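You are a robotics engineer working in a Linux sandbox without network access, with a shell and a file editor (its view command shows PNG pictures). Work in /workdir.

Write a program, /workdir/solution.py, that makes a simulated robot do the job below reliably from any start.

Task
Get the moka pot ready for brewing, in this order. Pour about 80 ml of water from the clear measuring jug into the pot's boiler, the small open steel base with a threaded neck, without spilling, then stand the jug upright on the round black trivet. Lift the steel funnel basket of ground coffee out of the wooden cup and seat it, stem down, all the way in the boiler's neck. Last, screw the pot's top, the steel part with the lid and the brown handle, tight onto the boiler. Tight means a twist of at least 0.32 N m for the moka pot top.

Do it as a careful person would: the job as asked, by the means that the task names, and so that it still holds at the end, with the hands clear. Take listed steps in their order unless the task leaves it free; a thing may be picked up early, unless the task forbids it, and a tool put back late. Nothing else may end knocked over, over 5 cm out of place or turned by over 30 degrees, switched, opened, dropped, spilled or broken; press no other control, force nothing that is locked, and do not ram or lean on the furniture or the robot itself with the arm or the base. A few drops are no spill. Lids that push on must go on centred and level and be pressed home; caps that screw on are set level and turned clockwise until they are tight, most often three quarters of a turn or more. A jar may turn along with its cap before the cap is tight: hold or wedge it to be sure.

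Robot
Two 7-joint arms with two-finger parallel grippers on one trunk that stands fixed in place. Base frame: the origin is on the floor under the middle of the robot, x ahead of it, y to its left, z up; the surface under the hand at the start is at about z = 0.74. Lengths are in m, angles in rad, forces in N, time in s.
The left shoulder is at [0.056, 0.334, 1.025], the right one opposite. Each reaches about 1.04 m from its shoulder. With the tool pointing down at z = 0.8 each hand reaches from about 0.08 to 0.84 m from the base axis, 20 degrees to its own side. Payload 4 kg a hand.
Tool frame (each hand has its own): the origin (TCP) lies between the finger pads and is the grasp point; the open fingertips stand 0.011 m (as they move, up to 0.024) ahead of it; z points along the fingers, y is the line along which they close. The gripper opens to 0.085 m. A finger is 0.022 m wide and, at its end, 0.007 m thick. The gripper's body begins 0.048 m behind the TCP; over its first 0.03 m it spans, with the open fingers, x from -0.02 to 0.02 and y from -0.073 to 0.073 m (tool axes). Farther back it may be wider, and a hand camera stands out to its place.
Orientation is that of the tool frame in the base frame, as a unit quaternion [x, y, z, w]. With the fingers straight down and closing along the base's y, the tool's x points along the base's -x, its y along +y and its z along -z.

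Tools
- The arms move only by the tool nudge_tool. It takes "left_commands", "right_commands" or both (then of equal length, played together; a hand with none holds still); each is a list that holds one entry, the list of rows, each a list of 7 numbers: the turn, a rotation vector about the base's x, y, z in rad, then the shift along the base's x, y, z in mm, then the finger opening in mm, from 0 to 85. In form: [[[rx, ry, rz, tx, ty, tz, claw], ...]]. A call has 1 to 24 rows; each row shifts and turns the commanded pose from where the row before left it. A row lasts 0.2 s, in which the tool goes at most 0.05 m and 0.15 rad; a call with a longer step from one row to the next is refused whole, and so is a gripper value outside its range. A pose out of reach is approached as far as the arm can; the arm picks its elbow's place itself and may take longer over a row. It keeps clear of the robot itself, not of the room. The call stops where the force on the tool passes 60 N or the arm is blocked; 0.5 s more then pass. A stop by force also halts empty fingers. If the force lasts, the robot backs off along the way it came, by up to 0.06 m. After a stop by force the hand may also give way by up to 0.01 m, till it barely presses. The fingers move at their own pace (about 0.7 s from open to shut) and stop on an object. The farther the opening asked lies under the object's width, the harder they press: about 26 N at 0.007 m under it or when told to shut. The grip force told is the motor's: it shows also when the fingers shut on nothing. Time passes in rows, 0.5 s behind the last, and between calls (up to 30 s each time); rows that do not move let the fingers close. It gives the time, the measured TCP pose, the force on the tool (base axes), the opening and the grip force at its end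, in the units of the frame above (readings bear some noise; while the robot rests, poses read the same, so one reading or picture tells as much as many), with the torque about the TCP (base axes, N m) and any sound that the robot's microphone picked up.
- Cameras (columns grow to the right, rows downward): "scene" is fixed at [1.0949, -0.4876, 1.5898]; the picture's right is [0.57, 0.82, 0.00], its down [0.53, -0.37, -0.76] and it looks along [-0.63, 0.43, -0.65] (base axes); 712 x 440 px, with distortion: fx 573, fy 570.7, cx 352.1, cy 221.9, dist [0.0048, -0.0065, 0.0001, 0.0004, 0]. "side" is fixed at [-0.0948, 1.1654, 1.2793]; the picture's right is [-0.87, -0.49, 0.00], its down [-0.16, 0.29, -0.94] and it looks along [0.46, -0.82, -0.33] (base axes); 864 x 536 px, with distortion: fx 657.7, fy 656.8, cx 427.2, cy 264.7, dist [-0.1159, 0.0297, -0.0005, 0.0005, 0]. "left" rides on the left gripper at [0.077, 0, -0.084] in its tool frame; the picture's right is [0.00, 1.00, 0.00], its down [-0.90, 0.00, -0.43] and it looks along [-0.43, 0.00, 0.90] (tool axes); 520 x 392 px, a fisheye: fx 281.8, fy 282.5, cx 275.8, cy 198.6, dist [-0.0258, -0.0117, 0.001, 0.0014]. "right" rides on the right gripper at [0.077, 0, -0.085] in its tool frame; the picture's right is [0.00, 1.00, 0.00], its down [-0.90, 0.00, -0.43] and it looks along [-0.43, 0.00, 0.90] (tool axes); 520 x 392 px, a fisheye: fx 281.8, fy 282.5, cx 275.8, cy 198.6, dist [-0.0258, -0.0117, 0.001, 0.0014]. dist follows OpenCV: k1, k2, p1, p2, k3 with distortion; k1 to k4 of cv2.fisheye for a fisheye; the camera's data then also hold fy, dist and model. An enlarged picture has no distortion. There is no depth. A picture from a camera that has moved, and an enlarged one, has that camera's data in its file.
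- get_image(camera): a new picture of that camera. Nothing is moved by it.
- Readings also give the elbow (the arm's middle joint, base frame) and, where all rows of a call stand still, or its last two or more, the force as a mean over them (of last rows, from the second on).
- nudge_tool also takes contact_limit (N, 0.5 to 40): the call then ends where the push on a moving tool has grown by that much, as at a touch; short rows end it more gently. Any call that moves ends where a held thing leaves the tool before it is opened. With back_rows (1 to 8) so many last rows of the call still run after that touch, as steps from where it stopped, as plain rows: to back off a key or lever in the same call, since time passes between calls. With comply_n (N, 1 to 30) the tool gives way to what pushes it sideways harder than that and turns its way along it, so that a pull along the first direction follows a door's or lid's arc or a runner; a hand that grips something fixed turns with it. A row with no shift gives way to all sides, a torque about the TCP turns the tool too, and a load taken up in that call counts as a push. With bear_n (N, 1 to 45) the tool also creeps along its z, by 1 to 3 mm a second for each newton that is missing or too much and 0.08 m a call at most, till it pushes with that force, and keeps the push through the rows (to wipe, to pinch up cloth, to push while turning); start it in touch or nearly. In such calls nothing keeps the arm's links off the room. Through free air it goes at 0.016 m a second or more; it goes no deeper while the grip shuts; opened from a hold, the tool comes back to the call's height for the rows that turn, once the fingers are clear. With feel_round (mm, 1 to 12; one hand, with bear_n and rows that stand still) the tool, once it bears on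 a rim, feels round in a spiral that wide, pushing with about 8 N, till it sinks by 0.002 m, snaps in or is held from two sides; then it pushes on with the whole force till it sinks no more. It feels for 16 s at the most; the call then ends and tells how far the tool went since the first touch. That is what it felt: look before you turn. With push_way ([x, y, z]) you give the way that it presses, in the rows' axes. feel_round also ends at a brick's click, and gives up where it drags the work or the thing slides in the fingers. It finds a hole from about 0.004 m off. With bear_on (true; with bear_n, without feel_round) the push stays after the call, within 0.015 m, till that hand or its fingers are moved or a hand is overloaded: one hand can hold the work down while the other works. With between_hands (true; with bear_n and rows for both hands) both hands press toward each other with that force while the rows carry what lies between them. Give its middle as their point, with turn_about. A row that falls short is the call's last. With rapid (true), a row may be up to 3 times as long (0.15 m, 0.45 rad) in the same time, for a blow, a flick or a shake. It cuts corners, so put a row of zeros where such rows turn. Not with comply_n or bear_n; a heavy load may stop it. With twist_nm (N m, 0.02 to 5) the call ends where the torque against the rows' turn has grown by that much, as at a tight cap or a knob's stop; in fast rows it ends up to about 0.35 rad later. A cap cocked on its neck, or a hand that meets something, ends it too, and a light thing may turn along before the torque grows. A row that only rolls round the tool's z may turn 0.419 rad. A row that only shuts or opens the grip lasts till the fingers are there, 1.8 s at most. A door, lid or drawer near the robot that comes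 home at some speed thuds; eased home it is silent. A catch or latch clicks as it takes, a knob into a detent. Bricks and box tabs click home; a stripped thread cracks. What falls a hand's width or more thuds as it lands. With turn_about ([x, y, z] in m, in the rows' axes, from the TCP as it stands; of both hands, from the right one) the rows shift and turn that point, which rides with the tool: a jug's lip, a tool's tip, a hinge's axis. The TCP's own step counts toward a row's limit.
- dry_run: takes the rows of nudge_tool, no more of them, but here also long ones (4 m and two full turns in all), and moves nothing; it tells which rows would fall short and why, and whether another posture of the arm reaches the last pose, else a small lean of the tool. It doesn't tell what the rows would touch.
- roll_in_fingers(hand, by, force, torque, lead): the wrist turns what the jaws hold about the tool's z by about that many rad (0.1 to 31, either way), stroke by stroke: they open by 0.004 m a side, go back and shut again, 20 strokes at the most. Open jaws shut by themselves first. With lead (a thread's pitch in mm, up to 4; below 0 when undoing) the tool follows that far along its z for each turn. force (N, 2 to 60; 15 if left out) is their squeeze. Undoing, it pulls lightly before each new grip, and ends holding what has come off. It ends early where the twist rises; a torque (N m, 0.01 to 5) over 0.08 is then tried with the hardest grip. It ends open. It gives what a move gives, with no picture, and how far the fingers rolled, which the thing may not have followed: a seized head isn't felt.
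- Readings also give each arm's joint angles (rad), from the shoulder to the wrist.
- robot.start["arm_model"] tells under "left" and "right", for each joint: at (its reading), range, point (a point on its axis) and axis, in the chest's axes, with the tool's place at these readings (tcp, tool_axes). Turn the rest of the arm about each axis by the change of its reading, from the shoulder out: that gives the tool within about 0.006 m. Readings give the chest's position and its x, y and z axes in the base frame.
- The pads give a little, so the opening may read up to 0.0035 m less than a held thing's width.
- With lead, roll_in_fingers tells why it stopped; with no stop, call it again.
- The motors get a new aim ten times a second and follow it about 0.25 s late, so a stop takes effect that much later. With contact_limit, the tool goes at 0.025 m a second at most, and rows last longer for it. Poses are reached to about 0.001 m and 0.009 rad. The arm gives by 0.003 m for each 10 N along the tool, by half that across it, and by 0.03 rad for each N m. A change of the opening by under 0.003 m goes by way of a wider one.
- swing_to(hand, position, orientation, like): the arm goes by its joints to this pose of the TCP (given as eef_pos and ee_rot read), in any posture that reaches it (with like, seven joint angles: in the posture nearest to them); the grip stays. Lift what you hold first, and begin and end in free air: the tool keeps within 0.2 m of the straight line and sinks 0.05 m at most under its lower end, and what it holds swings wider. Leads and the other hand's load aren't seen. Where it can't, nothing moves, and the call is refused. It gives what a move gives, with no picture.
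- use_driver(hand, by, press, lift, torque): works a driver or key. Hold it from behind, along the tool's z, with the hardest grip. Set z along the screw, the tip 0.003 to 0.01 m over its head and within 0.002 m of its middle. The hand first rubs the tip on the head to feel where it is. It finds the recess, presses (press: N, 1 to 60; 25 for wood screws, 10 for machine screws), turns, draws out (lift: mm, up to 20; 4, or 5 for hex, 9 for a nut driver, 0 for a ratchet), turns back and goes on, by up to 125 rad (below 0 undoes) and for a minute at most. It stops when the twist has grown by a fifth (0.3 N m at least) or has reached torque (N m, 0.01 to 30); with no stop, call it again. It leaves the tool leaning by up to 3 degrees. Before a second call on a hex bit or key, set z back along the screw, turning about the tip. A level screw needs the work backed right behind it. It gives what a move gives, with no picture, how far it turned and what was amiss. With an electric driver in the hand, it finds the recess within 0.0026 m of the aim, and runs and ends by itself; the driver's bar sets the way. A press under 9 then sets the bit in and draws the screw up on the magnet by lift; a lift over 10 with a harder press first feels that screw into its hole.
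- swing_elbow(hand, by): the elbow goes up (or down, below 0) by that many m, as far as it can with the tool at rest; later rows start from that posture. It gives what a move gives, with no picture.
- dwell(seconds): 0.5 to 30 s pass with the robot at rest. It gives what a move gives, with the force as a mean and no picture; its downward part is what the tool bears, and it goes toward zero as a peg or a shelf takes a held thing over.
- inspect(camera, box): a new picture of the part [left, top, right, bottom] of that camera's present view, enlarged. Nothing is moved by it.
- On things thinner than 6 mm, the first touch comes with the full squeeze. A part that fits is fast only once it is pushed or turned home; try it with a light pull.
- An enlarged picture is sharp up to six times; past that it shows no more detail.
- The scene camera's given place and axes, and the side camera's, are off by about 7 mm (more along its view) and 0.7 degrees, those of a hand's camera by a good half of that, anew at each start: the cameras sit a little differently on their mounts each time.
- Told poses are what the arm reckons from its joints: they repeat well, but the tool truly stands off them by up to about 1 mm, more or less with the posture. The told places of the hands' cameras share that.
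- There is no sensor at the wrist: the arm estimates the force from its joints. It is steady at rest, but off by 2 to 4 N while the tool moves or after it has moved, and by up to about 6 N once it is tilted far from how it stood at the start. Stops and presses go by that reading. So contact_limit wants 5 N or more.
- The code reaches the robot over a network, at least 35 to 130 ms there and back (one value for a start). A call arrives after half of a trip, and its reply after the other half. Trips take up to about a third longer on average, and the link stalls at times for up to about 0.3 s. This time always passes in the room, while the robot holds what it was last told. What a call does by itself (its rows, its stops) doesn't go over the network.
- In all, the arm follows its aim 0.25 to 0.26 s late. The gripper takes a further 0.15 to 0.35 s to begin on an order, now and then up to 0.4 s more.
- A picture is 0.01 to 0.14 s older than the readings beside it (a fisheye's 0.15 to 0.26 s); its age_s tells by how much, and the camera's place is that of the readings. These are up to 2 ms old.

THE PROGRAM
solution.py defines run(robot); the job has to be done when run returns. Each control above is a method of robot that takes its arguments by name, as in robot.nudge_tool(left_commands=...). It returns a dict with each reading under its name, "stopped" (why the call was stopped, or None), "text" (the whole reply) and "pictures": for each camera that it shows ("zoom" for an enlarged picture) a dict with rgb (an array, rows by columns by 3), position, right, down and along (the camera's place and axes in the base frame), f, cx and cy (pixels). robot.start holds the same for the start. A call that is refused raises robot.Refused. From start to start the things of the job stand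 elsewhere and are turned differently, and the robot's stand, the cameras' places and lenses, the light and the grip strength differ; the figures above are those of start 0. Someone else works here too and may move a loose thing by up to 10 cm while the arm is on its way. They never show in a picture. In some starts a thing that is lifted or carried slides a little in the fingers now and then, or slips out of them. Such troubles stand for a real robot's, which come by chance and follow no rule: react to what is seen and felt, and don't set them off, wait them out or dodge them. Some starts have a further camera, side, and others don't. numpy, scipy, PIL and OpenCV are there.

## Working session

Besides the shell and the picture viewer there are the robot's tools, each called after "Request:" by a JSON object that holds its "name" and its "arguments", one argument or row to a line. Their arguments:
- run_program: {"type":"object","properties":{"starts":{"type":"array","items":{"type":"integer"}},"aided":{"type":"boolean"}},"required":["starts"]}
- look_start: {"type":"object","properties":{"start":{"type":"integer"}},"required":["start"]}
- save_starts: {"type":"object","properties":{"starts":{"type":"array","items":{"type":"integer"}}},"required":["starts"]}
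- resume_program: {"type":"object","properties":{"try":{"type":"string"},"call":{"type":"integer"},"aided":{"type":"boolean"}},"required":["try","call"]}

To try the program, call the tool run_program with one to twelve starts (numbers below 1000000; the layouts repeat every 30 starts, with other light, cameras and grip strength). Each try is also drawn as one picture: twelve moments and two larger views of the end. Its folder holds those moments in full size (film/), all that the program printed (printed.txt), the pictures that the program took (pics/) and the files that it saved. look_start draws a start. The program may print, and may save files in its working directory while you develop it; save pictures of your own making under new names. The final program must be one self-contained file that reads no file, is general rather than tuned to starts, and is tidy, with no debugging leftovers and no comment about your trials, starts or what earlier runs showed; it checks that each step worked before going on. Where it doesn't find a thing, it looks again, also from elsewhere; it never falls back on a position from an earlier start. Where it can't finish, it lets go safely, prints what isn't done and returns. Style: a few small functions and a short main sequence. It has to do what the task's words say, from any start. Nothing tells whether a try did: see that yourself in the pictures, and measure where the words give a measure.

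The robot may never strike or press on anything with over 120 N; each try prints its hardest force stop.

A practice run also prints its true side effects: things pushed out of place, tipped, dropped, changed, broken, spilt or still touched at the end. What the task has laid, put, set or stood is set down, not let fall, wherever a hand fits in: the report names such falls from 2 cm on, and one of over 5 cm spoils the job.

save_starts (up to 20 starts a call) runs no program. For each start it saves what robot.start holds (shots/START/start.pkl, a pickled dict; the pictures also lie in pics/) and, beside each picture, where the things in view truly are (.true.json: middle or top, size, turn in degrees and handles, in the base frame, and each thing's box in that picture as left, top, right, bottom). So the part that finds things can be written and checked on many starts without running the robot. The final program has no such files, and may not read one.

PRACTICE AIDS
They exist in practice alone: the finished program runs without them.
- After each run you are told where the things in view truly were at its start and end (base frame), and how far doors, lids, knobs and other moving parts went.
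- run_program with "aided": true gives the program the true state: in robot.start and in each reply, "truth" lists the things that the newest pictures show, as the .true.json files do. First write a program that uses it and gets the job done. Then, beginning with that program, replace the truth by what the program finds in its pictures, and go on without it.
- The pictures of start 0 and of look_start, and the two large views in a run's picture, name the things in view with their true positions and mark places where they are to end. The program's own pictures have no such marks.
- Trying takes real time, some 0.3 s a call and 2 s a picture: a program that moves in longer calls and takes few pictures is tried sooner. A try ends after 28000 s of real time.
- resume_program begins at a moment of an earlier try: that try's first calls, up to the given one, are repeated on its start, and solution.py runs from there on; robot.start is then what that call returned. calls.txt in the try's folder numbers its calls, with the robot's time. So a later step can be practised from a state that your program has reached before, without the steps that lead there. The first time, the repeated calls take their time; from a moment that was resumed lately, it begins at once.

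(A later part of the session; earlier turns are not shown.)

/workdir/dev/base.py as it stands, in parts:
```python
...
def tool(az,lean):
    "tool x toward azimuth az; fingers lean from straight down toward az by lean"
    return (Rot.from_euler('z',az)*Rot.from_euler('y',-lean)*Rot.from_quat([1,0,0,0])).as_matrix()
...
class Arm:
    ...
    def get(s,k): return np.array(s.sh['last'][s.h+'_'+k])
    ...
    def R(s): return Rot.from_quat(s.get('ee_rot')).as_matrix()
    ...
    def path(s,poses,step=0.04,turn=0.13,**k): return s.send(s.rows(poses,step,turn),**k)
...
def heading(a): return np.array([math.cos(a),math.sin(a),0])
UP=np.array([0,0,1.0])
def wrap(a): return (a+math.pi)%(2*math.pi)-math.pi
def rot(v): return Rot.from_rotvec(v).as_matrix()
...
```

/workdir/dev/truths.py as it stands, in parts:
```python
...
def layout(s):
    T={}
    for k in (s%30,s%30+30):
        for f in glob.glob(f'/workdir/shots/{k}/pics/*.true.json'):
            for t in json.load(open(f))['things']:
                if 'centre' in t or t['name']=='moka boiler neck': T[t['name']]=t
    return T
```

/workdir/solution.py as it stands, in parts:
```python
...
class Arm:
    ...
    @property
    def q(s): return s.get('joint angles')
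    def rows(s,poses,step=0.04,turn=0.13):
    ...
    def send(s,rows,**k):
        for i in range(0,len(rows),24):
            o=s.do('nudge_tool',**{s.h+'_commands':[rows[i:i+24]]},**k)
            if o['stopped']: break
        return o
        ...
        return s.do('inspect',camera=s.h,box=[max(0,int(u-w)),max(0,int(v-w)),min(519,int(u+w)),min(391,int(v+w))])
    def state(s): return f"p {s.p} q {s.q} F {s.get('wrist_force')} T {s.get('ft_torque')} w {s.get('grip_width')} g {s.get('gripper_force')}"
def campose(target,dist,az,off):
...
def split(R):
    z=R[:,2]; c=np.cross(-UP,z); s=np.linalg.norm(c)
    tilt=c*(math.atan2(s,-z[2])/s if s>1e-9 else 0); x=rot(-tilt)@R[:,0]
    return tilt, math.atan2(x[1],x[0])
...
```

```bash
cd /workdir; cat dev/geo.py dev/mont.py dev/truths.py dev/summ.py; sed -n '/^def run/,$p' solution.py; ls shots/0 shots/0/pics; cat shots/0/pics/000_scene.true.json
```

```text
import json, cv2, numpy as np
from scipy.spatial.transform import Rotation as Rot
def load(path):
    c=json.load(open(path[:-4]+'.json'))
    for k in ('position','right','down','along'): c[k]=np.array(c[k],float)
    c['rgb']=cv2.imread(path)[:,:,::-1].copy()
    return c
def axes(c):
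    M=np.array([c['right'],c['down'],c['along']]); u,_,v=np.linalg.svd(M); return u@v
def project(c,P):
    q=(np.asarray(P,float)-c['position'])@axes(c).T
    x,y,z=q[...,0],q[...,1],q[...,2]
    m=c.get('model')
    if m=='fisheye':
        r=np.hypot(x,y)+1e-12; t=np.arctan2(r,z); k=c['dist']; t2=t*t
        s=t*(1+t2*(k[0]+t2*(k[1]+t2*(k[2]+t2*k[3]))))/r
        a,b=x*s,y*s
    else:
        a,b=x/z,y/z
        if m=='radial':
            k1,k2,p1,p2,k3=c['dist']; r2=a*a+b*b; s=1+r2*(k1+r2*(k2+r2*k3))
            a,b=a*s+2*p1*a*b+p2*(r2+2*a*a), b*s+p1*(r2+2*b*b)+2*p2*a*b
    return np.stack([c['cx']+c['f']*a,c['cy']+c.get('fy',c['f'])*b],-1)
def rect(c,o,ex,ey,xr,yr,res,grid=0.01):
    xs=np.arange(xr[0],xr[1],res); ys=np.arange(yr[1],yr[0],-res)
    P=np.array(o)+xs[None,:,None]*np.array(ex)+ys[:,None,None]*np.array(ey)
    uv=project(c,P).astype(np.float32)
    im=cv2.remap(c['rgb'],uv[...,0],uv[...,1],cv2.INTER_CUBIC)[:,:,::-1].copy()
    if grid:
        ov=im.copy()
        for x in np.arange(np.ceil(xr[0]/grid),xr[1]/grid)*grid:
            u=int(round((x-xr[0])/res)); cv2.line(ov,(u,0),(u,im.shape[0]),(0,255,0),1); cv2.putText(im,f'{x*1000:.0f}',(u+2,12),0,0.4,(0,255,255),1); cv2.putText(ov,f'{x*1000:.0f}',(u+2,12),0,0.4,(0,255,255),1)
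        for y in np.arange(np.ceil(yr[0]/grid),yr[1]/grid)*grid:
            v=int(round((yr[1]-y)/res)); cv2.line(ov,(0,v),(im.shape[1],v),(0,255,0),1); cv2.putText(im,f'{y*1000:.0f}',(2,v-2),0,0.4,(0,255,255),1); cv2.putText(ov,f'{y*1000:.0f}',(2,v-2),0,0.4,(0,255,255),1)
        im=cv2.addWeighted(im,0.7,ov,0.3,0)
    return im
import sys, cv2, numpy as np
def mont(files, cols, out, w=None):
    ims=[cv2.imread(f) for f in files]
    if w: ims=[cv2.resize(i,(w,int(i.shape[0]*w/i.shape[1])),interpolation=cv2.INTER_AREA if w<i.shape[1] else cv2.INTER_CUBIC) for i in ims]
    H=max(i.shape[0] for i in ims); W=max(i.shape[1] for i in ims)
    rows=(len(ims)+cols-1)//cols
    M=np.zeros((rows*H,cols*W,3),np.uint8)
    for k,i in enumerate(ims):
        M[k//cols*H:k//cols*H+i.shape[0],k%cols*W:k%cols*W+i.shape[1]]=i
    cv2.imwrite(out,M)
if __name__=='__main__':
    mont(sys.argv[4:],int(sys.argv[2]),sys.argv[1],int(sys.argv[3]) or None)
import json,glob,numpy as np
def layout(s):
    T={}
    for k in (s%30,s%30+30):
        for f in glob.glob(f'/workdir/shots/{k}/pics/*.true.json'):
            for t in json.load(open(f))['things']:
                if 'centre' in t or t['name']=='moka boiler neck': T[t['name']]=t
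    return T
import pickle, json, glob, sys, numpy as np
for s in range(int(sys.argv[1]),int(sys.argv[2])):
    try: d=pickle.load(open(f'shots/{s}/start.pkl','rb'))
    except: continue
    T={}
    for f in glob.glob(f'shots/{s}/pics/*.true.json'):
        for t in json.load(open(f))['things']:
            if 'centre' in t: T[t['name']]=t
    out=f'{s:2d} {len(d["pictures"])} '
    for n in ['measuring jug','moka boiler','trivet','coffee funnel basket','moka pot top']:
        t=T.get(n)
        out+=' | '+('None' if t is None else f"{t['centre'][0]:.3f} {t['centre'][1]:.3f} {t['yaw']:.0f}").ljust(18)
    print(out, np.round(d['pictures']['scene']['position'],2))
def run(robot):
    L,R=arms(robot); R.grip=0
    o=R.do('dwell',seconds=0.5)
    def step(a,n,**k):
        o=R.send([[0,0,a/4,0,0,0,0]]*4,bear_n=n,**k); t=o['right_ft_torque'][2]
        o=R.do('dwell',seconds=1.0)
        print(a,n,R.p,R.q[6],R.get('wrist_force'),t,R.get('ft_torque')[2],brief(o))
    step(0,42)
    step(-0.15,42); step(-0.15,42)
    step(0,15); step(0.4,15); step(0.3,15)
    step(0,22); step(0.3,22); step(0.3,22)
    step(0,28); step(0.3,28); step(0.3,28)
    step(0,35); step(0.3,35); step(0.3,35)
    step(0,42); step(0.3,42); step(0.3,42); step(0.3,42); step(0.3,42)
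    for k in range(12): step(-0.1,42)
    step(-0.4,42); step(-0.4,42)
shots/0:
pics
start.pkl

shots/0/pics:
000_left.json
000_left.png
000_left.true.json
000_right.json
000_right.png
000_right.true.json
000_scene.json
000_scene.png
000_scene.true.json
000_side.json
000_side.png
000_side.true.json
{"time_s": 0.0, "things": [{"name": "measuring jug", "centre": [0.476, -0.356, 0.812], "size": [0.173, 0.12, 0.145], "yaw": -166.0, "tilt": 0, "foot_top_z": [0.74, 0.885], "handles": [[0.398, -0.375, 0.82]], "box": [161, 311, 243, 419]}, {"name": "moka boiler", "centre": [0.452, 0.239, 0.771], "size": [0.08, 0.073, 0.063], "yaw": 167.0, "tilt": 0, "foot_top_z": [0.74, 0.803], "box": [440, 222, 475, 262]}, {"name": "trivet", "top": [0.507, 0.438, 0.754], "size": [0.098, 0.098], "yaw": 145.0}, {"name": "coffee funnel basket", "centre": [0.842, 0.104, 0.8], "size": [0.055, 0.055, 0.058], "yaw": -33.0, "tilt": 12, "foot_top_z": [0.765, 0.836], "box": [549, 365, 587, 401]}, {"name": "moka boiler neck", "top": [0.455, 0.238, 0.746], "size": [0.051, 0.051], "yaw": -66.0}, {"name": "moka pot lid", "centre": [0.63, -0.15, 0.836], "handles": [[0.63, -0.15, 0.852]], "moves": "turns", "axis": [-1.0, 0.0, 0.0], "pivot": [0.63, -0.108, 0.832], "now": -0.0, "shut_open": [0.0, 112.0], "box": [333, 341, 382, 383]}, {"name": "moka pot top", "centre": [0.63, -0.131, 0.787], "size": [0.12, 0.081, 0.094], "yaw": -90.0, "tilt": 0, "foot_top_z": [0.74, 0.834], "box": [332, 343, 395, 411]}, {"name": "trivet", "centre": [0.507, 0.438, 0.747], "size": [0.144, 0.144, 0.014], "yaw": 145.0, "tilt": 0, "foot_top_z": [0.74, 0.754], "box": [505, 207, 570, 250]}, {"name": "steel measuring spoon", "centre": [0.637, -0.333, 0.743], "size": [0.139, 0.042, 0.016], "yaw": 75.0, "tilt": 7, "foot_top_z": [0.726, 0.759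], "box": [269, 427, 306, 445]}, {"name": "jar lid", "centre": [0.831, 0.208, 0.863], "size": [0.088, 0.088, 0.017], "yaw": 8.0, "tilt": 0, "foot_top_z": [0.854, 0.871], "box": [578, 309, 636, 356]}]}
```

View /workdir/start0/pics/000_scene.png

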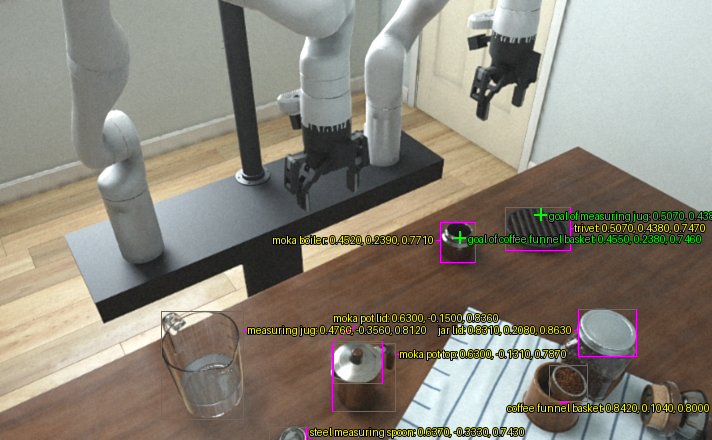

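```bash
cd /workdir; python dev/summ.py 0 40; python dev/mont.py dev/m1.png 4 480 $(for s in 1 2 4 5 6 7 8 9 10 11 12 13; do echo shots/$s/pics/000_scene.png; done); python dev/mont.py dev/m2.png 4 480 $(for s in 1 2 4 5 6 7; do echo shots/$s/pics/000_left.png shots/$s/pics/000_right.png; done)
```

```text
 0 4  | 0.476 -0.356 -166  | 0.452 0.239 167    | 0.507 0.438 145    | 0.842 0.104 -33    | 0.630 -0.131 -90   [ 1.09 -0.49  1.59]
 1 4  | 0.395 -0.369 -100  | 0.350 -0.203 118   | None               | 0.792 0.054 -33    | 0.580 -0.181 -90   [0.87 0.86 1.85]
 2 4  | 0.444 -0.148 -172  | 0.535 0.122 -100   | 0.393 0.114 -93    | 0.842 0.104 -33    | 0.630 -0.131 -90   [ 0.93 -0.44  1.54]
 3 4  | 0.355 -0.287 -89   | 0.393 0.151 -171   | 0.296 0.363 -95    | 0.742 0.154 -33    | 0.530 -0.081 -90   [ 0.86 -0.66  1.44]
 4 4  | 0.378 -0.146 171   | 0.320 0.078 41     | 0.317 0.404 149    | 0.742 0.104 -33    | 0.530 -0.131 -90   [ 0.82 -0.27  1.63]
 5 4  | 0.320 -0.549 177   | 0.428 0.003 -12    | None               | 0.742 0.054 -33    | 0.530 -0.181 -90   [ 0.77 -0.58  1.8 ]
 6 4  | 0.409 -0.455 -24   | 0.379 -0.085 106   | 0.418 0.170 85     | 0.792 0.104 -33    | 0.580 -0.131 -90   [0.97 0.17 1.62]
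 7 4  | 0.375 -0.312 -68   | 0.316 -0.030 18    | None               | 0.792 0.054 -33    | 0.580 -0.181 -90   [ 1.07 -0.41  1.49]
 8 4  | 0.366 -0.209 141   | 0.307 -0.035 -111  | 0.352 0.290 34     | 0.742 0.154 -33    | 0.530 -0.081 -90   [0.83 0.3  1.64]
 9 4  | 0.354 -0.185 147   | 0.357 -0.005 69    | 0.402 0.214 62     | 0.792 0.054 -33    | 0.580 -0.181 -90   [ 0.89 -0.43  1.56]
10 4  | 0.355 -0.396 47    | 0.269 -0.080 167   | None               | 0.742 0.054 -33    | 0.530 -0.181 -90   [ 0.96 -0.12  1.72]
11 4  | 0.373 -0.131 150   | 0.317 0.103 -133   | 0.421 0.473 8      | 0.792 0.104 -33    | 0.580 -0.131 -90   [ 0.99 -0.43  1.42]
12 4  | 0.474 -0.379 -175  | 0.364 0.095 -177   | 0.449 0.371 167    | 0.842 0.104 -33    | 0.630 -0.131 -90   [1.08 0.18 1.66]
13 4  | 0.487 -0.456 -54   | 0.400 0.042 -28    | 0.460 0.214 -109   | 0.842 0.154 -33    | 0.630 -0.081 -90   [ 0.93 -0.67  1.58]
14 4  | 0.377 -0.282 -65   | 0.390 0.105 -144   | None               | 0.792 0.154 -33    | 0.580 -0.081 -90   [ 0.75 -0.69  1.51]
15 4  | 0.448 -0.453 25    | 0.379 -0.076 69    | 0.413 0.227 126    | 0.842 0.104 -33    | 0.630 -0.131 -90   [ 1.08 -0.65  1.47]
16 4  | 0.463 -0.327 178   | 0.539 0.064 128    | 0.580 0.424 -78    | 0.842 0.104 -33    | 0.630 -0.131 -90   [ 0.96 -0.42  1.69]
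17 4  | 0.396 -0.262 -7    | 0.435 -0.110 -105  | None               | 0.792 0.054 -33    | 0.580 -0.181 -90   [ 0.78 -0.65  1.96]
18 4  | 0.326 -0.367 77    | 0.308 -0.150 5     | 0.342 0.202 -112   | 0.792 0.054 -33    | 0.580 -0.181 -90   [0.78 0.33 1.65]
19 4  | 0.382 -0.485 129   | 0.409 -0.054 134   | 0.356 0.273 -38    | 0.792 0.054 -33    | 0.580 -0.181 -90   [ 0.66 -0.93  1.48]
20 4  | 0.412 -0.278 -10   | 0.417 -0.015 -4    | 0.350 0.446 -87    | 0.792 0.104 -33    | 0.580 -0.131 -90   [ 0.82 -0.54  1.59]
21 4  | 0.363 -0.308 8     | 0.368 -0.063 41    | 0.430 0.327 173    | 0.792 0.054 -33    | 0.580 -0.181 -90   [ 1.04 -0.38  1.56]
22 4  | 0.378 -0.390 44    | 0.345 0.198 145    | 0.442 0.459 -114   | 0.792 0.154 -33    | 0.580 -0.081 -90   [ 0.67 -0.63  1.73]
23 4  | 0.464 -0.444 -80   | 0.393 0.040 152    | 0.478 0.334 126    | 0.842 0.104 -33    | 0.630 -0.131 -90   [ 1.01 -0.37  1.72]
24 4  | 0.360 -0.204 160   | 0.438 0.153 -120   | 0.419 0.334 131    | 0.792 0.104 -33    | 0.580 -0.131 -90   [ 0.85 -0.78  1.83]
25 4  | 0.391 -0.459 -22   | 0.440 -0.111 -13   | 0.441 0.154 -77    | 0.792 0.054 -33    | 0.580 -0.181 -90   [ 0.97 -0.35  1.67]
26 4  | 0.390 -0.363 177   | 0.302 0.103 -14    | 0.398 0.481 74     | 0.742 0.154 -33    | 0.530 -0.081 -90   [0.85 0.54 1.69]
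27 4  | 0.431 -0.354 43    | 0.385 -0.104 28    | 0.428 0.199 108    | 0.792 0.154 -33    | 0.580 -0.081 -90   [ 0.98 -0.37  1.61]
28 4  | 0.408 -0.451 -141  | 0.421 0.184 13     | 0.406 0.442 -91    | 0.792 0.104 -33    | 0.580 -0.131 -90   [ 0.23 -0.74  1.63]
29 4  | 0.434 -0.223 22    | 0.367 0.195 -160   | None               | 0.842 0.154 -33    | 0.630 -0.081 -90   [ 0.89 -0.7   1.92]
30 4  | 0.476 -0.356 -166  | 0.452 0.239 167    | 0.507 0.438 145    | 0.842 0.104 -33    | 0.630 -0.131 -90   [ 0.77 -0.75  1.51]
31 4  | 0.396 -0.369 -100  | 0.350 -0.203 118   | None               | 0.792 0.054 -33    | 0.580 -0.181 -90   [0.86 0.55 1.62]
32 4  | 0.444 -0.148 -172  | 0.535 0.122 -100   | 0.393 0.114 -93    | 0.842 0.104 -33    | 0.630 -0.131 -90   [ 0.66 -0.68  1.43]
33 4  | 0.355 -0.287 -89   | 0.393 0.151 -171   | 0.296 0.363 -95    | 0.742 0.154 -33    | 0.530 -0.081 -90   [0.87 0.36 1.72]
34 4  | 0.378 -0.146 170   | 0.320 0.078 41     | 0.317 0.404 149    | 0.742 0.104 -33    | 0.530 -0.131 -90   [0.28 0.72 1.58]
35 4  | 0.320 -0.549 177   | 0.428 0.003 -12    | 0.362 0.470 -165   | 0.742 0.054 -33    | 0.530 -0.181 -90   [ 0.19 -1.24  1.65]
36 4  | 0.409 -0.455 -24   | 0.379 -0.085 106   | 0.418 0.170 85     | 0.792 0.104 -33    | 0.580 -0.131 -90   [ 1.02 -0.66  1.46]
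37 4  | 0.375 -0.312 -68   | 0.316 -0.030 18    | None               | 0.792 0.054 -33    | 0.580 -0.181 -90   [ 0.58 -0.66  1.56]
38 4  | 0.366 -0.209 141   | 0.307 -0.035 -111  | 0.352 0.290 34     | 0.742 0.154 -33    | 0.530 -0.081 -90   [ 0.91 -0.45  1.46]
39 4  | 0.354 -0.185 147   | 0.357 -0.005 69    | 0.402 0.214 62     | 0.792 0.054 -33    | 0.580 -0.181 -90   [0.87 0.3  1.64]
```

View /workdir/dev/m1.png

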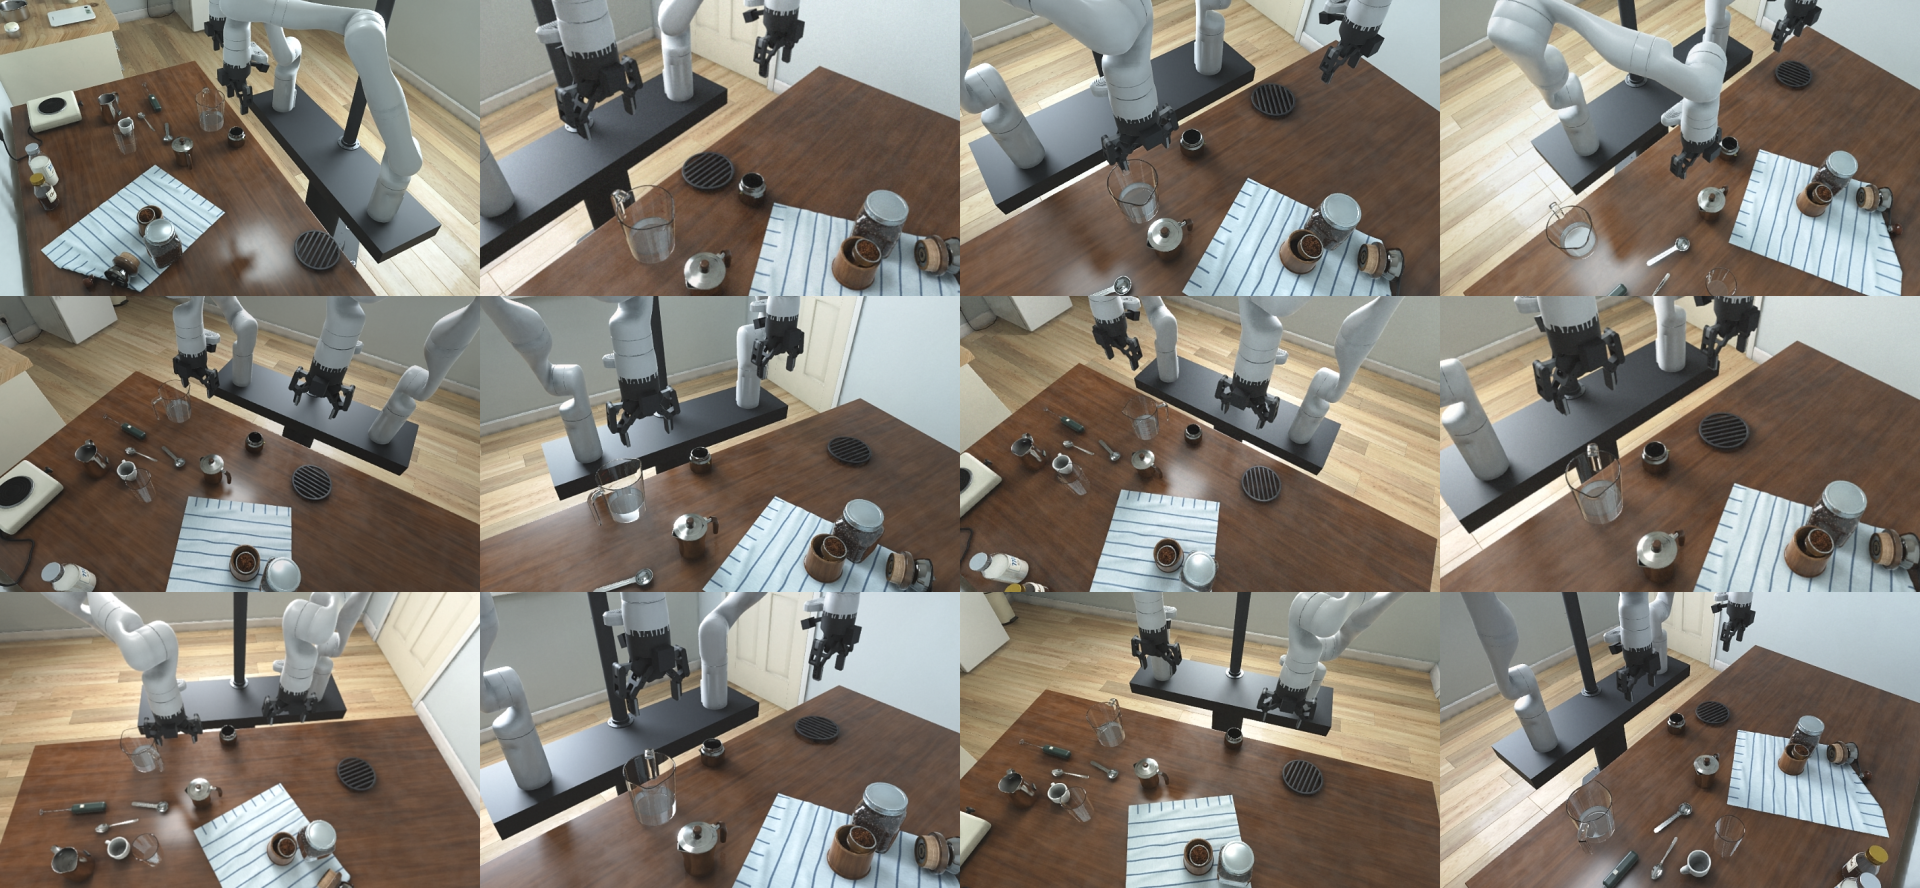

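View /workdir/dev/m2.png

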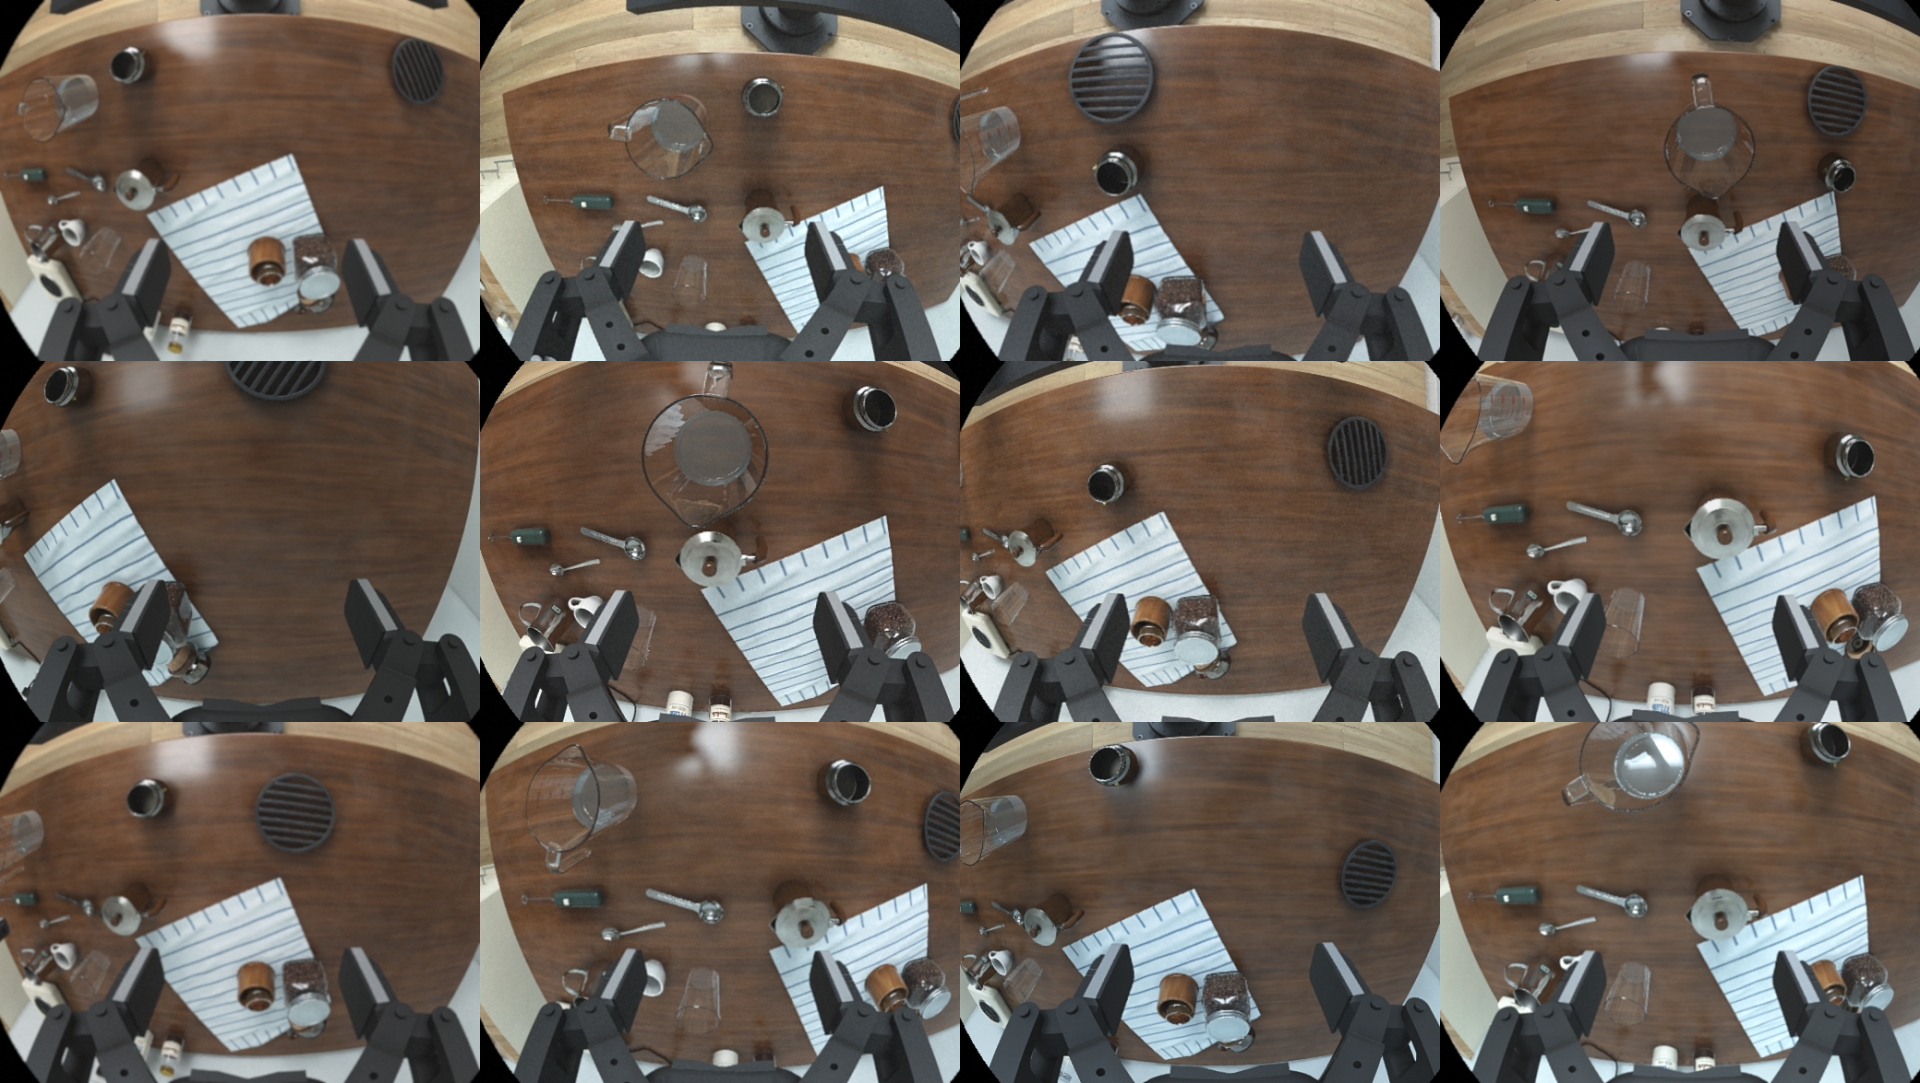

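```bash
cd /workdir; ls runs/005_start3 runs/005_start3/pics | head -40; cat > dev/t3.py <<'E'
import sys; sys.path.insert(0,'dev')
from base import *
from truths import layout
SH={'right':np.array([0.06,-0.33,1.025]),'left':np.array([0.06,0.33,1.025])}
def strain(side,p,R):
    span=p-0.31*R[:,2]-SH[side]; d=np.linalg.norm(span); u=span/d
    along=(0.421**2-0.314**2+d*d)/(2*d); up=UP-u*u[2]; up/=np.linalg.norm(up)
    fore=span-u*along-up*math.sqrt(max(0,.421**2-along**2))
    return max(math.acos(fore@R[:,2]/np.linalg.norm(fore))/2.04,abs(d-0.49)/0.23)
def win(f):
    return ''.join('#' if f(math.radians(a))<0.85 else '+' if f(math.radians(a))<0.97 else '.' for a in range(-60,181,10))
print(' '*10,''.join('|' if a%90==0 else ' ' for a in range(-60,181,10)))
for s in range(30):
    T=layout(s); j=T['measuring jug']; az=math.radians(j['yaw']+180); c=np.array(j['centre'])+0.0145*heading(az); c[2]=0.74
    b=np.array(T['moka boiler neck']['top']); b[2]=0.823
    def hand(o,az,t):
        J=Rot.from_euler('z',az).as_matrix()@rot([0,t,0]); return o+J@[-0.096,0,0.108],J@tool(0,math.radians(75))
    def about(o,az,t,pt):
        J=Rot.from_euler('z',az).as_matrix()@rot([0,t,0]); return hand(o-J@pt,az,t)
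    g=win(lambda a:max(strain('right',*hand(c,a,0)),strain('right',*hand(c-0.05*heading(a),a,0)),strain('right',*about(c+0.05*heading(a)+0.05*UP,a,0.45,[0.0525,0,0]))))
    p=win(lambda a:max(strain('right',*about(b+UP*h,a,t,[0.0725,0,0.145])) for t,h in ((0.45,0.11),(1.0,0.02),(1.35,0))))
    t=T.get('trivet')
    tr='' if not t else win(lambda a:max(strain('right',*hand(np.array(t['centre']),a,0)),strain('right',*hand(np.array(t['centre'])-0.06*heading(a),a,0))))
    print(f'{s:2d} {math.degrees(wrap(az)):5.0f}  ',g,' ',p,' ',tr, c[:2].round(2), b[:2].round(2))
E
python dev/t3.py
```

```text
runs/005_start3:
calls.txt
film
film.png
pics
printed.txt
solution.py

runs/005_start3/pics:
000_left.json
000_left.png
000_right.json
000_right.png
000_scene.json
000_scene.png
000_side.json
000_side.png
007_right.json
007_right.png
010_right.json
010_right.png
013_right.json
013_right.png
016_right.json
016_right.png
025_zoom.json
025_zoom.png
029_zoom.json
029_zoom.png
032_zoom.json
032_zoom.png
036_zoom.json
036_zoom.png
040_zoom.json
040_zoom.png
044_zoom.json
044_zoom.png
047_zoom.json
047_zoom.png
049_right.json
                 |        |        |
 0    14   ##+.......####++.........   ......+++++##+++++.......   .......+#########+....... [ 0.49 -0.35] [0.46 0.24]
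 1    80   #+........+####++........   #####.......+#####+++....    [ 0.4  -0.35] [ 0.35 -0.21]
 2     8   +####+......+####++......   ...++############++......   ...+#####.....+####+..... [ 0.46 -0.15] [0.54 0.12]
 3    91   ##+.........+####++......   ...+######+..+######+....   .......######+######..... [ 0.35 -0.27] [0.4  0.15]
 4   -10   +####+.......+####+......   ..++#####+.....######+...   .......+############..... [ 0.39 -0.15] [0.32 0.08]
 5    -3   .......####++............   .+######.....+#####+.....   ........###########...... [ 0.33 -0.55] [0.42 0.  ]
 6   156   .........####++..........   +######......+#####++....   ....+####+....#####+..... [ 0.4  -0.45] [ 0.38 -0.09]
 7   112   ##..........####++.......   .+######.......######+...    [ 0.37 -0.3 ] [ 0.31 -0.03]
 8   -39   ###+.........####++......   .+######.......######+...   ......#####+..+#####..... [ 0.38 -0.22] [ 0.31 -0.03]
 9   -33   ####+........+####+......   .+######......+#####++...   ....+#####....+#####..... [ 0.37 -0.19] [ 0.36 -0.01]
10  -133   ..........+###++.........   ++######.......######++..    [ 0.35 -0.41] [ 0.27 -0.08]
11   -30   +####+.......+####++.....   ...+#####+.....######+...   ........##########....... [ 0.39 -0.14] [0.32 0.1 ]
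12     5   ##.......+####+..........   ..++#####+....+#####+....   ......+###########+...... [ 0.49 -0.38] [0.37 0.1 ]
13   126   #+......+####++..........   ..+#####+.....######+....   ....+#####+..+#####...... [ 0.48 -0.44] [0.4  0.04]
14   115   ##+.........+###++.......   ...+#####+....######+....    [ 0.37 -0.27] [0.39 0.11]
15  -155   +.......+####+...........   +######......+#####++....   .....#####+...#####+..... [ 0.43 -0.46] [ 0.38 -0.08]
16    -2   ###.......+####+.........   ..+######+.+######+......   .......+########+........ [ 0.48 -0.33] [0.54 0.06]
17   173   ###.........+###++.......   +#####+......#####++.....    [ 0.38 -0.26] [ 0.44 -0.11]
18  -103   ...........####++........   ######+......+######++...   ....+#####.....#####+.... [ 0.32 -0.38] [ 0.3  -0.15]
19   -51   ........####++...........   +######......+#####++....   .....+#####+..+#####..... [ 0.39 -0.5 ] [ 0.41 -0.06]
20   170   ##+.........####++.......   .+#####+.....+#####++....   ........###########...... [ 0.4  -0.28] [ 0.41 -0.02]
21  -172   #+..........+###++.......   ++#####.......######+....   ......#############...... [ 0.35 -0.31] [ 0.37 -0.06]
22  -136   +.........+###++.........   ....+######...#######....   ........##########....... [ 0.37 -0.4 ] [0.35 0.2 ]
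23   100   #+.......####++..........   ..+#####+.....######+....   ......############+...... [ 0.46 -0.43] [0.4  0.04]
24   -20   ####.........+###++......   ...+######+.+#######.....   ......#############...... [ 0.37 -0.21] [0.44 0.16]
25   158   .........####++..........   +#####+......#####++.....   ....#####+....#####+..... [ 0.38 -0.45] [ 0.44 -0.11]
26    -3   #+........+####+.........   ...+######.....+#####+...   ........##########....... [ 0.4  -0.36] [0.3 0.1]
27  -137   #+........+###++.........   +#####+......+#####++....   ....+#####....#####+..... [ 0.42 -0.36] [ 0.38 -0.1 ]
28    39   +........####++..........   ....#######++#######.....   .......+##########+...... [ 0.42 -0.44] [0.42 0.18]
29  -158   ####........+####+.......   ....+######+.+######+....    [ 0.42 -0.23] [0.37 0.2 ]
```

```bash
mkdir -p /workdir/src; cd /workdir; cat > src/a_motion.py <<'E'
import math

import cv2
import numpy as np
from scipy import ndimage
from scipy.optimize import least_squares
from scipy.spatial.transform import Rotation

UP = np.array([0.0, 0.0, 1.0])
deg = math.radians
norm = np.linalg.norm


class Setback(Exception):
    """A step did not work out."""


# ---------------------------------------------------------------- geometry

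def spin(vector):
    return Rotation.from_rotvec(vector).as_matrix()


def wrap(angle):
    return (angle + math.pi) % math.tau - math.pi


def heading(azimuth):
    return np.array([math.cos(azimuth), math.sin(azimuth), 0.0])


def bearing(vector):
    return math.atan2(vector[1], vector[0])


def at_height(point, z):
    return np.array([point[0], point[1], z])


def tipped(azimuth, tilt=0.0):
    """Axes of an upright thing that faces the azimuth and is tipped forward."""
    return spin(UP * azimuth) @ spin([0, tilt, 0])


def pointing(azimuth, lean=0.0):
    """Tool axes: camera side toward the azimuth, fingers leaning that way from straight down."""
    return tipped(azimuth, -lean) @ np.diag([1.0, -1.0, -1.0])


class Pose:
    """A place and axes; `@` carries points or another pose out of its frame."""

    def __init__(self, p=(0, 0, 0), R=np.eye(3)):
        self.p, self.R = np.array(p, float), np.array(R, float)

    def __matmul__(self, other):
        if isinstance(other, Pose):
            return Pose(self @ other.p, self.R @ other.R)
        return np.asarray(other, float) @ self.R.T + self.p

    def __add__(self, shift):
        return Pose(self.p + shift, self.R)

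    def inverse(self):
        return Pose(-self.p @ self.R, self.R.T)

    @staticmethod
    def putting(own_point, place, R):
        """The pose with axes R that has its own point at the place."""
        return Pose(place - R @ np.asarray(own_point, float), R)


# ---------------------------------------------------------------- arms

UPPER_ARM, FOREARM, HAND = 0.421, 0.314, 0.31
WRIST_BEND, WRIST_SPAN = 2.04, (0.26, 0.72)


class Arm:
    def __init__(self, robot, side):
        self.robot, self.side = robot, side
        self.sign = 1 if side == "right" else -1
        self.shoulder = np.array([0.06, -0.33 * self.sign, 1.025])
        self.opening = 85.0
        self.read(robot.start)

    def read(self, reply):
        def get(name):
            return np.array(reply[f"{self.side}_{name}"], float)
        self.pose = Pose(get("eef_pos"), Rotation.from_quat(get("ee_rot")).as_matrix())
        self.force, self.torque = get("wrist_force"), get("ft_torque")
        self.width, self.roll = float(get("grip_width")), get("joint angles")[6]

    def call(self, tool, **arguments):
        reply = getattr(self.robot, tool)(**arguments)
        self.read(reply)
        return reply

    def send(self, rows, **limits):
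        """Play rows; returns why they were stopped, or None."""
        for first in range(0, len(rows), 24):
            part = [[*map(float, row), self.opening] for row in rows[first:first + 24]]
            stopped = self.call("nudge_tool", **{self.side + "_commands": [part]}, **limits)["stopped"]
            if stopped:
                return stopped

    def rows(self, poses, step=0.04, turn=0.13):
        rows, last = [], self.pose
        for pose in poses:
            shift, rotation = pose.p - last.p, Rotation.from_matrix(pose.R @ last.R.T).as_rotvec()
            count = max(1, math.ceil(max(norm(shift) / step, norm(rotation) / turn)))
            rows += [np.r_[rotation, shift * 1000] / count] * count
            last = pose
        return rows

    def move(self, *poses, step=0.04, turn=0.13, **limits):
        return self.send(self.rows(poses, step, turn), **limits)

    def grip(self, millimetres):
        self.opening = float(millimetres)
        self.send([np.zeros(6)])

    def wait(self, seconds):
        return self.call("dwell", seconds=seconds)

    def plane(self, pose):
        return bearing(pose.p - HAND * pose.R[:, 2] - self.shoulder)

    def lean_and_twist(self, pose):
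        axis = np.cross(-UP, pose.R[:, 2])
        lean = axis / (norm(axis) + 1e-12) * math.atan2(norm(axis), -pose.R[2, 2])
        return lean, bearing(spin(-lean) @ pose.R[:, 0])

    def roll_at(self, pose):
        """About how far the last joint stands from its middle at this pose."""
        return wrap(self.lean_and_twist(pose)[1] - self.plane(pose))

    def strain(self, pose):
        """How near a tool pose comes to the arm's limits: 1 is at them."""
        span = pose.p - HAND * pose.R[:, 2] - self.shoulder
        length = norm(span)
        way = span / length
        rise = UP - way * way[2]
        along = (UPPER_ARM ** 2 - FOREARM ** 2 + length ** 2) / (2 * length)
        forearm = span - way * along - rise / norm(rise) * math.sqrt(max(0, UPPER_ARM ** 2 - along ** 2))
        bend = math.acos(np.clip(forearm @ pose.R[:, 2] / norm(forearm), -1, 1))
        return max(bend / WRIST_BEND, abs(2 * length - sum(WRIST_SPAN)) / (WRIST_SPAN[1] - WRIST_SPAN[0]))

    def glide(self, start, goal, roll=None):
        """Poses from start to goal that twist the way that keeps the last joint in range."""
        (lean0, twist0), (lean1, _) = self.lean_and_twist(start), self.lean_and_twist(goal)
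        known = self.plane(start) + (self.roll_at(start) if roll is None else roll)
        twist0 = known + wrap(twist0 - known)
        twist1 = self.plane(goal) + self.roll_at(goal)
        return [Pose(start.p + (goal.p - start.p) * u,
                     spin(lean0 + (lean1 - lean0) * u) @ pointing(twist0 + (twist1 - twist0) * u))
                for u in np.linspace(0, 1, 9)[1:]]

    def fly(self, goal, floor, **pace):
        """Rise to the floor height if below it, cross over, and come down to the goal."""
        start, end = (pose + UP * max(0, floor - pose.p[2]) for pose in (self.pose, goal))
        return self.move(start, *self.glide(start, end, self.sign * self.roll), goal, **pace)
E
cat > src/x_dev.py <<'E'


# ---------------------------------------------------------------- dev helpers
np.set_printoptions(precision=4, suppress=True, linewidth=200)
LAST = {}
_call = Arm.call
def _logged(self, tool, **a):
    o = _call(self, tool, **a); LAST['o'] = o; LAST['n'] = LAST.get('n', 0) + 1
    for t in o.get('truth', []):
        if 'centre' in t or t['name'] == 'moka boiler neck': LAST[t['name']] = t
    if o.get('stopped'): print('  !', self.side, tool, 'STOPPED', o['stopped'])
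    extra = [l for l in o['text'].split('\n') if not l.startswith(('left', 'right', 'chest', 'clock', 'stops so', 'stopped'))]
    if extra and tool not in ('inspect', 'get_image'): print('  >', extra)
    return o
Arm.call = _logged
def true_jug():
    t = LAST['measuring jug']; c = np.array(t['centre']); az = deg(t['yaw'] + 180)
    v = np.array(t['handles'][0]) - c
    if t['tilt'] > 3: az = bearing(-v) if t['tilt'] < 60 else az
    tilt = deg(t['tilt'])
    if t['tilt'] > 3: tilt = math.atan2(v[2], -v @ heading(az)) - math.atan2(0.008, 0.0803)
    return Pose.putting([-0.0145, 0, 0.0725], c, tipped(az, tilt))
def say(*a): print(f"[{LAST.get('n')}]", *a)
E
cat > src/e1.py <<'E'

EYE = np.array([0.077, 0, -0.0845]); GAZE = np.array([-0.4307, 0, 0.9025])
def viewpoint(target, dist, az, off):
    R = pointing(az, off + 0.445)
    return Pose.putting(EYE + GAZE * dist, target, R)
def shoot(arm, target, size):
    q = arm.pose.inverse() @ target - EYE
    x, y, z = q @ [0, 1, 0], q @ [-0.9025, 0, -0.4307], q @ GAZE
    r = math.hypot(x, y) + 1e-9; t = math.atan2(r, z); L = arm.robot.start['pictures'][arm.side]
    u = L['cx'] + L['f'] * t * x / r; v = L['cy'] + L['f'] * t * y / r; w = L['f'] * size / norm(q)
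    return arm.call('inspect', camera=arm.side, box=[max(0, int(u - w)), max(0, int(v - w)), min(519, int(u + w)), min(391, int(v + w))])
LIP = np.array([0.0725, 0, 0.145]); FOOT = np.array([0.0525, 0, 0])
HOLD = Pose([-0.096, 0, 0.108], pointing(0, deg(75)))
def run(robot):
    L, R = Arm(robot, 'left'), Arm(robot, 'right')
    R.wait(0.5)
    neck = at_height(LAST['moka boiler neck']['top'], 0.803)
    jug = true_jug(); az = bearing(jug.R[:, 0]); say(jug.p, az, neck)
    view = min((viewpoint(neck - UP * 0.005, 0.27, deg(a), deg(40)) for a in range(-130, -40, 10)), key=L.strain); say('view', view.p, L.strain(view))
    L.fly(view, 1.05)
    shoot(L, neck, 0.05)
    g = jug @ HOLD
    R.opening = 50.0
    R.fly(g + -heading(az) * 0.05 + UP * 0.01, 1.0); R.move(g, step=0.015); R.move(g); R.grip(0); say('grip', R.width, R.pose.p - g.p)
    foot = jug @ FOOT
    R.move(*[Pose.putting(FOOT, foot + UP * 0.003 * k, tipped(az, deg(5 * k))) @ HOLD for k in range(1, 7)], step=0.01, turn=0.05)
    R.move(R.pose + UP * 0.06, step=0.015); R.call('get_image', camera='right')
    hold = true_jug().inverse() @ R.pose; say('hold', hold.p, np.degrees(Rotation.from_matrix(hold.R @ HOLD.R.T).as_rotvec()), LAST['measuring jug'])
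    az = deg(100)
    def over(t):
        z = max(0.823, 0.77 + 0.145 * math.cos(t) - 0.02 * math.sin(t))
        return Pose.putting(LIP, at_height(neck - heading(az) * 0.01, z), tipped(az, t))
    R.move(*R.glide(R.pose, over(deg(32)) @ hold + UP * 0.03, R.roll), step=0.02, turn=0.06)
    R.move(*[over(deg(t)) @ hold for t in range(35, 56, 5)], step=0.01, turn=0.04)
    R.call('get_image', camera='right'); R.call('get_image', camera='left')
    hold = true_jug().inverse() @ R.pose; say('hold', hold.p, np.degrees(Rotation.from_matrix(hold.R @ HOLD.R.T).as_rotvec()), LAST['measuring jug'])
    for t in [58, 60, 62, 64, 65, 66, 67, 68, 69, 70, 71, 72, 73]:
        R.move(over(deg(t)) @ hold, step=0.003, turn=0.01); R.wait(1.5)
        shoot(L, neck, 0.05); j = true_jug()
        say(t, LAST['o']['clock'], (j @ LIP) - neck, np.degrees(math.acos(j.R[2, 2])), LAST['measuring jug']['tilt'], R.force)
    R.call('get_image', camera='right'); R.call('get_image', camera='left')
    R.move(*[over(deg(t)) @ hold for t in range(70, 34, -5)], step=0.01, turn=0.05)
    shoot(L, neck, 0.05)
E
cat src/a_motion.py src/x_dev.py src/e1.py > solution.py
```

```text
(no output)
```

Request:
{"name": "run_program", "arguments": {
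  "starts": [3],
  "aided": true
}}

```text
start 3: the program crashed; ended at 8 s after 4 calls; force stops 0; side effects: none; picture: runs/013_start3/film.png
truly, at the start (base frame, m): measuring jug middle [0.355, -0.287, 0.812], turned -89.0 degrees; moka boiler middle [0.393, 0.151, 0.771], turned -171.0 degrees; trivet top [0.296, 0.363, 0.754], turned -95.0 degrees; coffee funnel basket middle [0.742, 0.154, 0.8], turned -33.0 degrees; moka boiler neck top [0.396, 0.152, 0.746], turned -45.0 degrees; moka pot lid middle [0.53, -0.1, 0.836], turned to -0.0 degrees (shut 0.0, open 112.0); moka pot top middle [0.53, -0.081, 0.787], turned -90.0 degrees; jar lid middle [0.731, 0.258, 0.863], turned 8.0 degrees; steel measuring spoon middle [0.537, -0.282, 0.743], turned 75.0 degrees; trivet middle [0.296, 0.363, 0.747], turned -95.0 degrees; coffee bean jar middle [0.731, 0.258, 0.805], turned 8.0 degrees; tall tumbler middle [0.71, -0.26, 0.798], turned -90.0 degrees; wooden grounds cup middle [0.737, 0.151, 0.778], turned -70.0 degrees; espresso cup middle [0.68, -0.37, 0.768], turned -120.0 degrees; teaspoon middle [0.595, -0.39, 0.747], turned -80.0 degrees
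truly, at the end (base frame, m): measuring jug middle [0.355, -0.287, 0.812], turned -89.0 degrees; moka boiler middle [0.393, 0.151, 0.771], turned -171.0 degrees; trivet top [0.296, 0.363, 0.754], turned -95.0 degrees; coffee funnel basket middle [0.742, 0.154, 0.8], turned -33.0 degrees; moka boiler neck top [0.396, 0.152, 0.746], turned -45.0 degrees; trivet middle [0.296, 0.363, 0.747], turned -95.0 degrees; moka pot lid middle [0.53, -0.1, 0.836], turned to -0.0 degrees (shut 0.0, open 112.0); moka pot top middle [0.53, -0.081, 0.787], turned -90.0 degrees; steel measuring spoon middle [0.537, -0.282, 0.743], turned 75.0 degrees; jar lid middle [0.731, 0.258, 0.863], turned 8.0 degrees; coffee bean jar middle [0.731, 0.258, 0.805], turned 8.0 degrees; tall tumbler middle [0.71, -0.26, 0.798], turned -90.0 degrees; wooden grounds cup middle [0.737, 0.151, 0.778], turned -70.0 degrees; espresso cup middle [0.68, -0.37, 0.768], turned -120.0 degrees; teaspoon middle [0.595, -0.39, 0.747], turned -80.0 degrees
truly, parts that move: moka pot lid turns from 0 (shut) to 112 (open) degrees: -0 at the start, -0 to -0 on the way, -0 at the end
[1] [ 0.3547 -0.2725  0.7395] 1.5882496193148399 [0.396 0.152 0.803]
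[1] view [0.3737 0.2786 0.8998] 0.6160065753397663
Traceback (most recent call last):
  File "solution.py", line 206, in run
    shoot(L, neck, 0.05)
    ~~~~~^^^^^^^^^^^^^^^
  File "solution.py", line 196, in shoot
    return arm.call('inspect', camera=arm.side, box=[max(0, int(u - w)), max(0, int(v - w)), min(519, int(u + w)), min(391, int(v + w))])
           ~~~~~~~~^^^^^^^^^^^^^^^^^^^^^^^^^^^^^^^^^^^^^^^^^^^^^^^^^^^^^^^^^^^^^^^^^^^^^^^^^^^^^^^^^^^^^^^^^^^^^^^^^^^^^^^^^^^^^^^^^^^^^^
  File "solution.py", line 170, in _logged
    o = _call(self, tool, **a); LAST['o'] = o; LAST['n'] = LAST.get('n', 0) + 1
  File "solution.py", line 96, in call
    self.read(reply)
    ~~~~~~~~~^^^^^^^
  File "solution.py", line 90, in read
    self.pose = Pose(get("eef_pos"), Rotation.from_quat(get("ee_rot")).as_matrix())
                     ~~~^^^^^^^^^^^
  File "solution.py", line 89, in get
    return np.array(reply[f"{self.side}_{name}"], float)
                    ~~~~~^^^^^^^^^^^^^^^^^^^^^^^
KeyError: 'left_eef_pos'
```

```bash
cd /workdir; python - <<'E'
s=open('src/a_motion.py').read()
s=s.replace('''        reply = getattr(self.robot, tool)(**arguments)
        self.read(reply)
''','''        reply = getattr(self.robot, tool)(**arguments)
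        if self.side + "_eef_pos" in reply:
            self.read(reply)
''')
open('src/a_motion.py','w').write(s)
s=open('src/e1.py').read()
s=s.replace("LAST['o']['clock']","LAST['o'].get('clock')")
open('src/e1.py','w').write(s)
E
cat src/a_motion.py src/x_dev.py src/e1.py > solution.py
```

```text
(no output)
```

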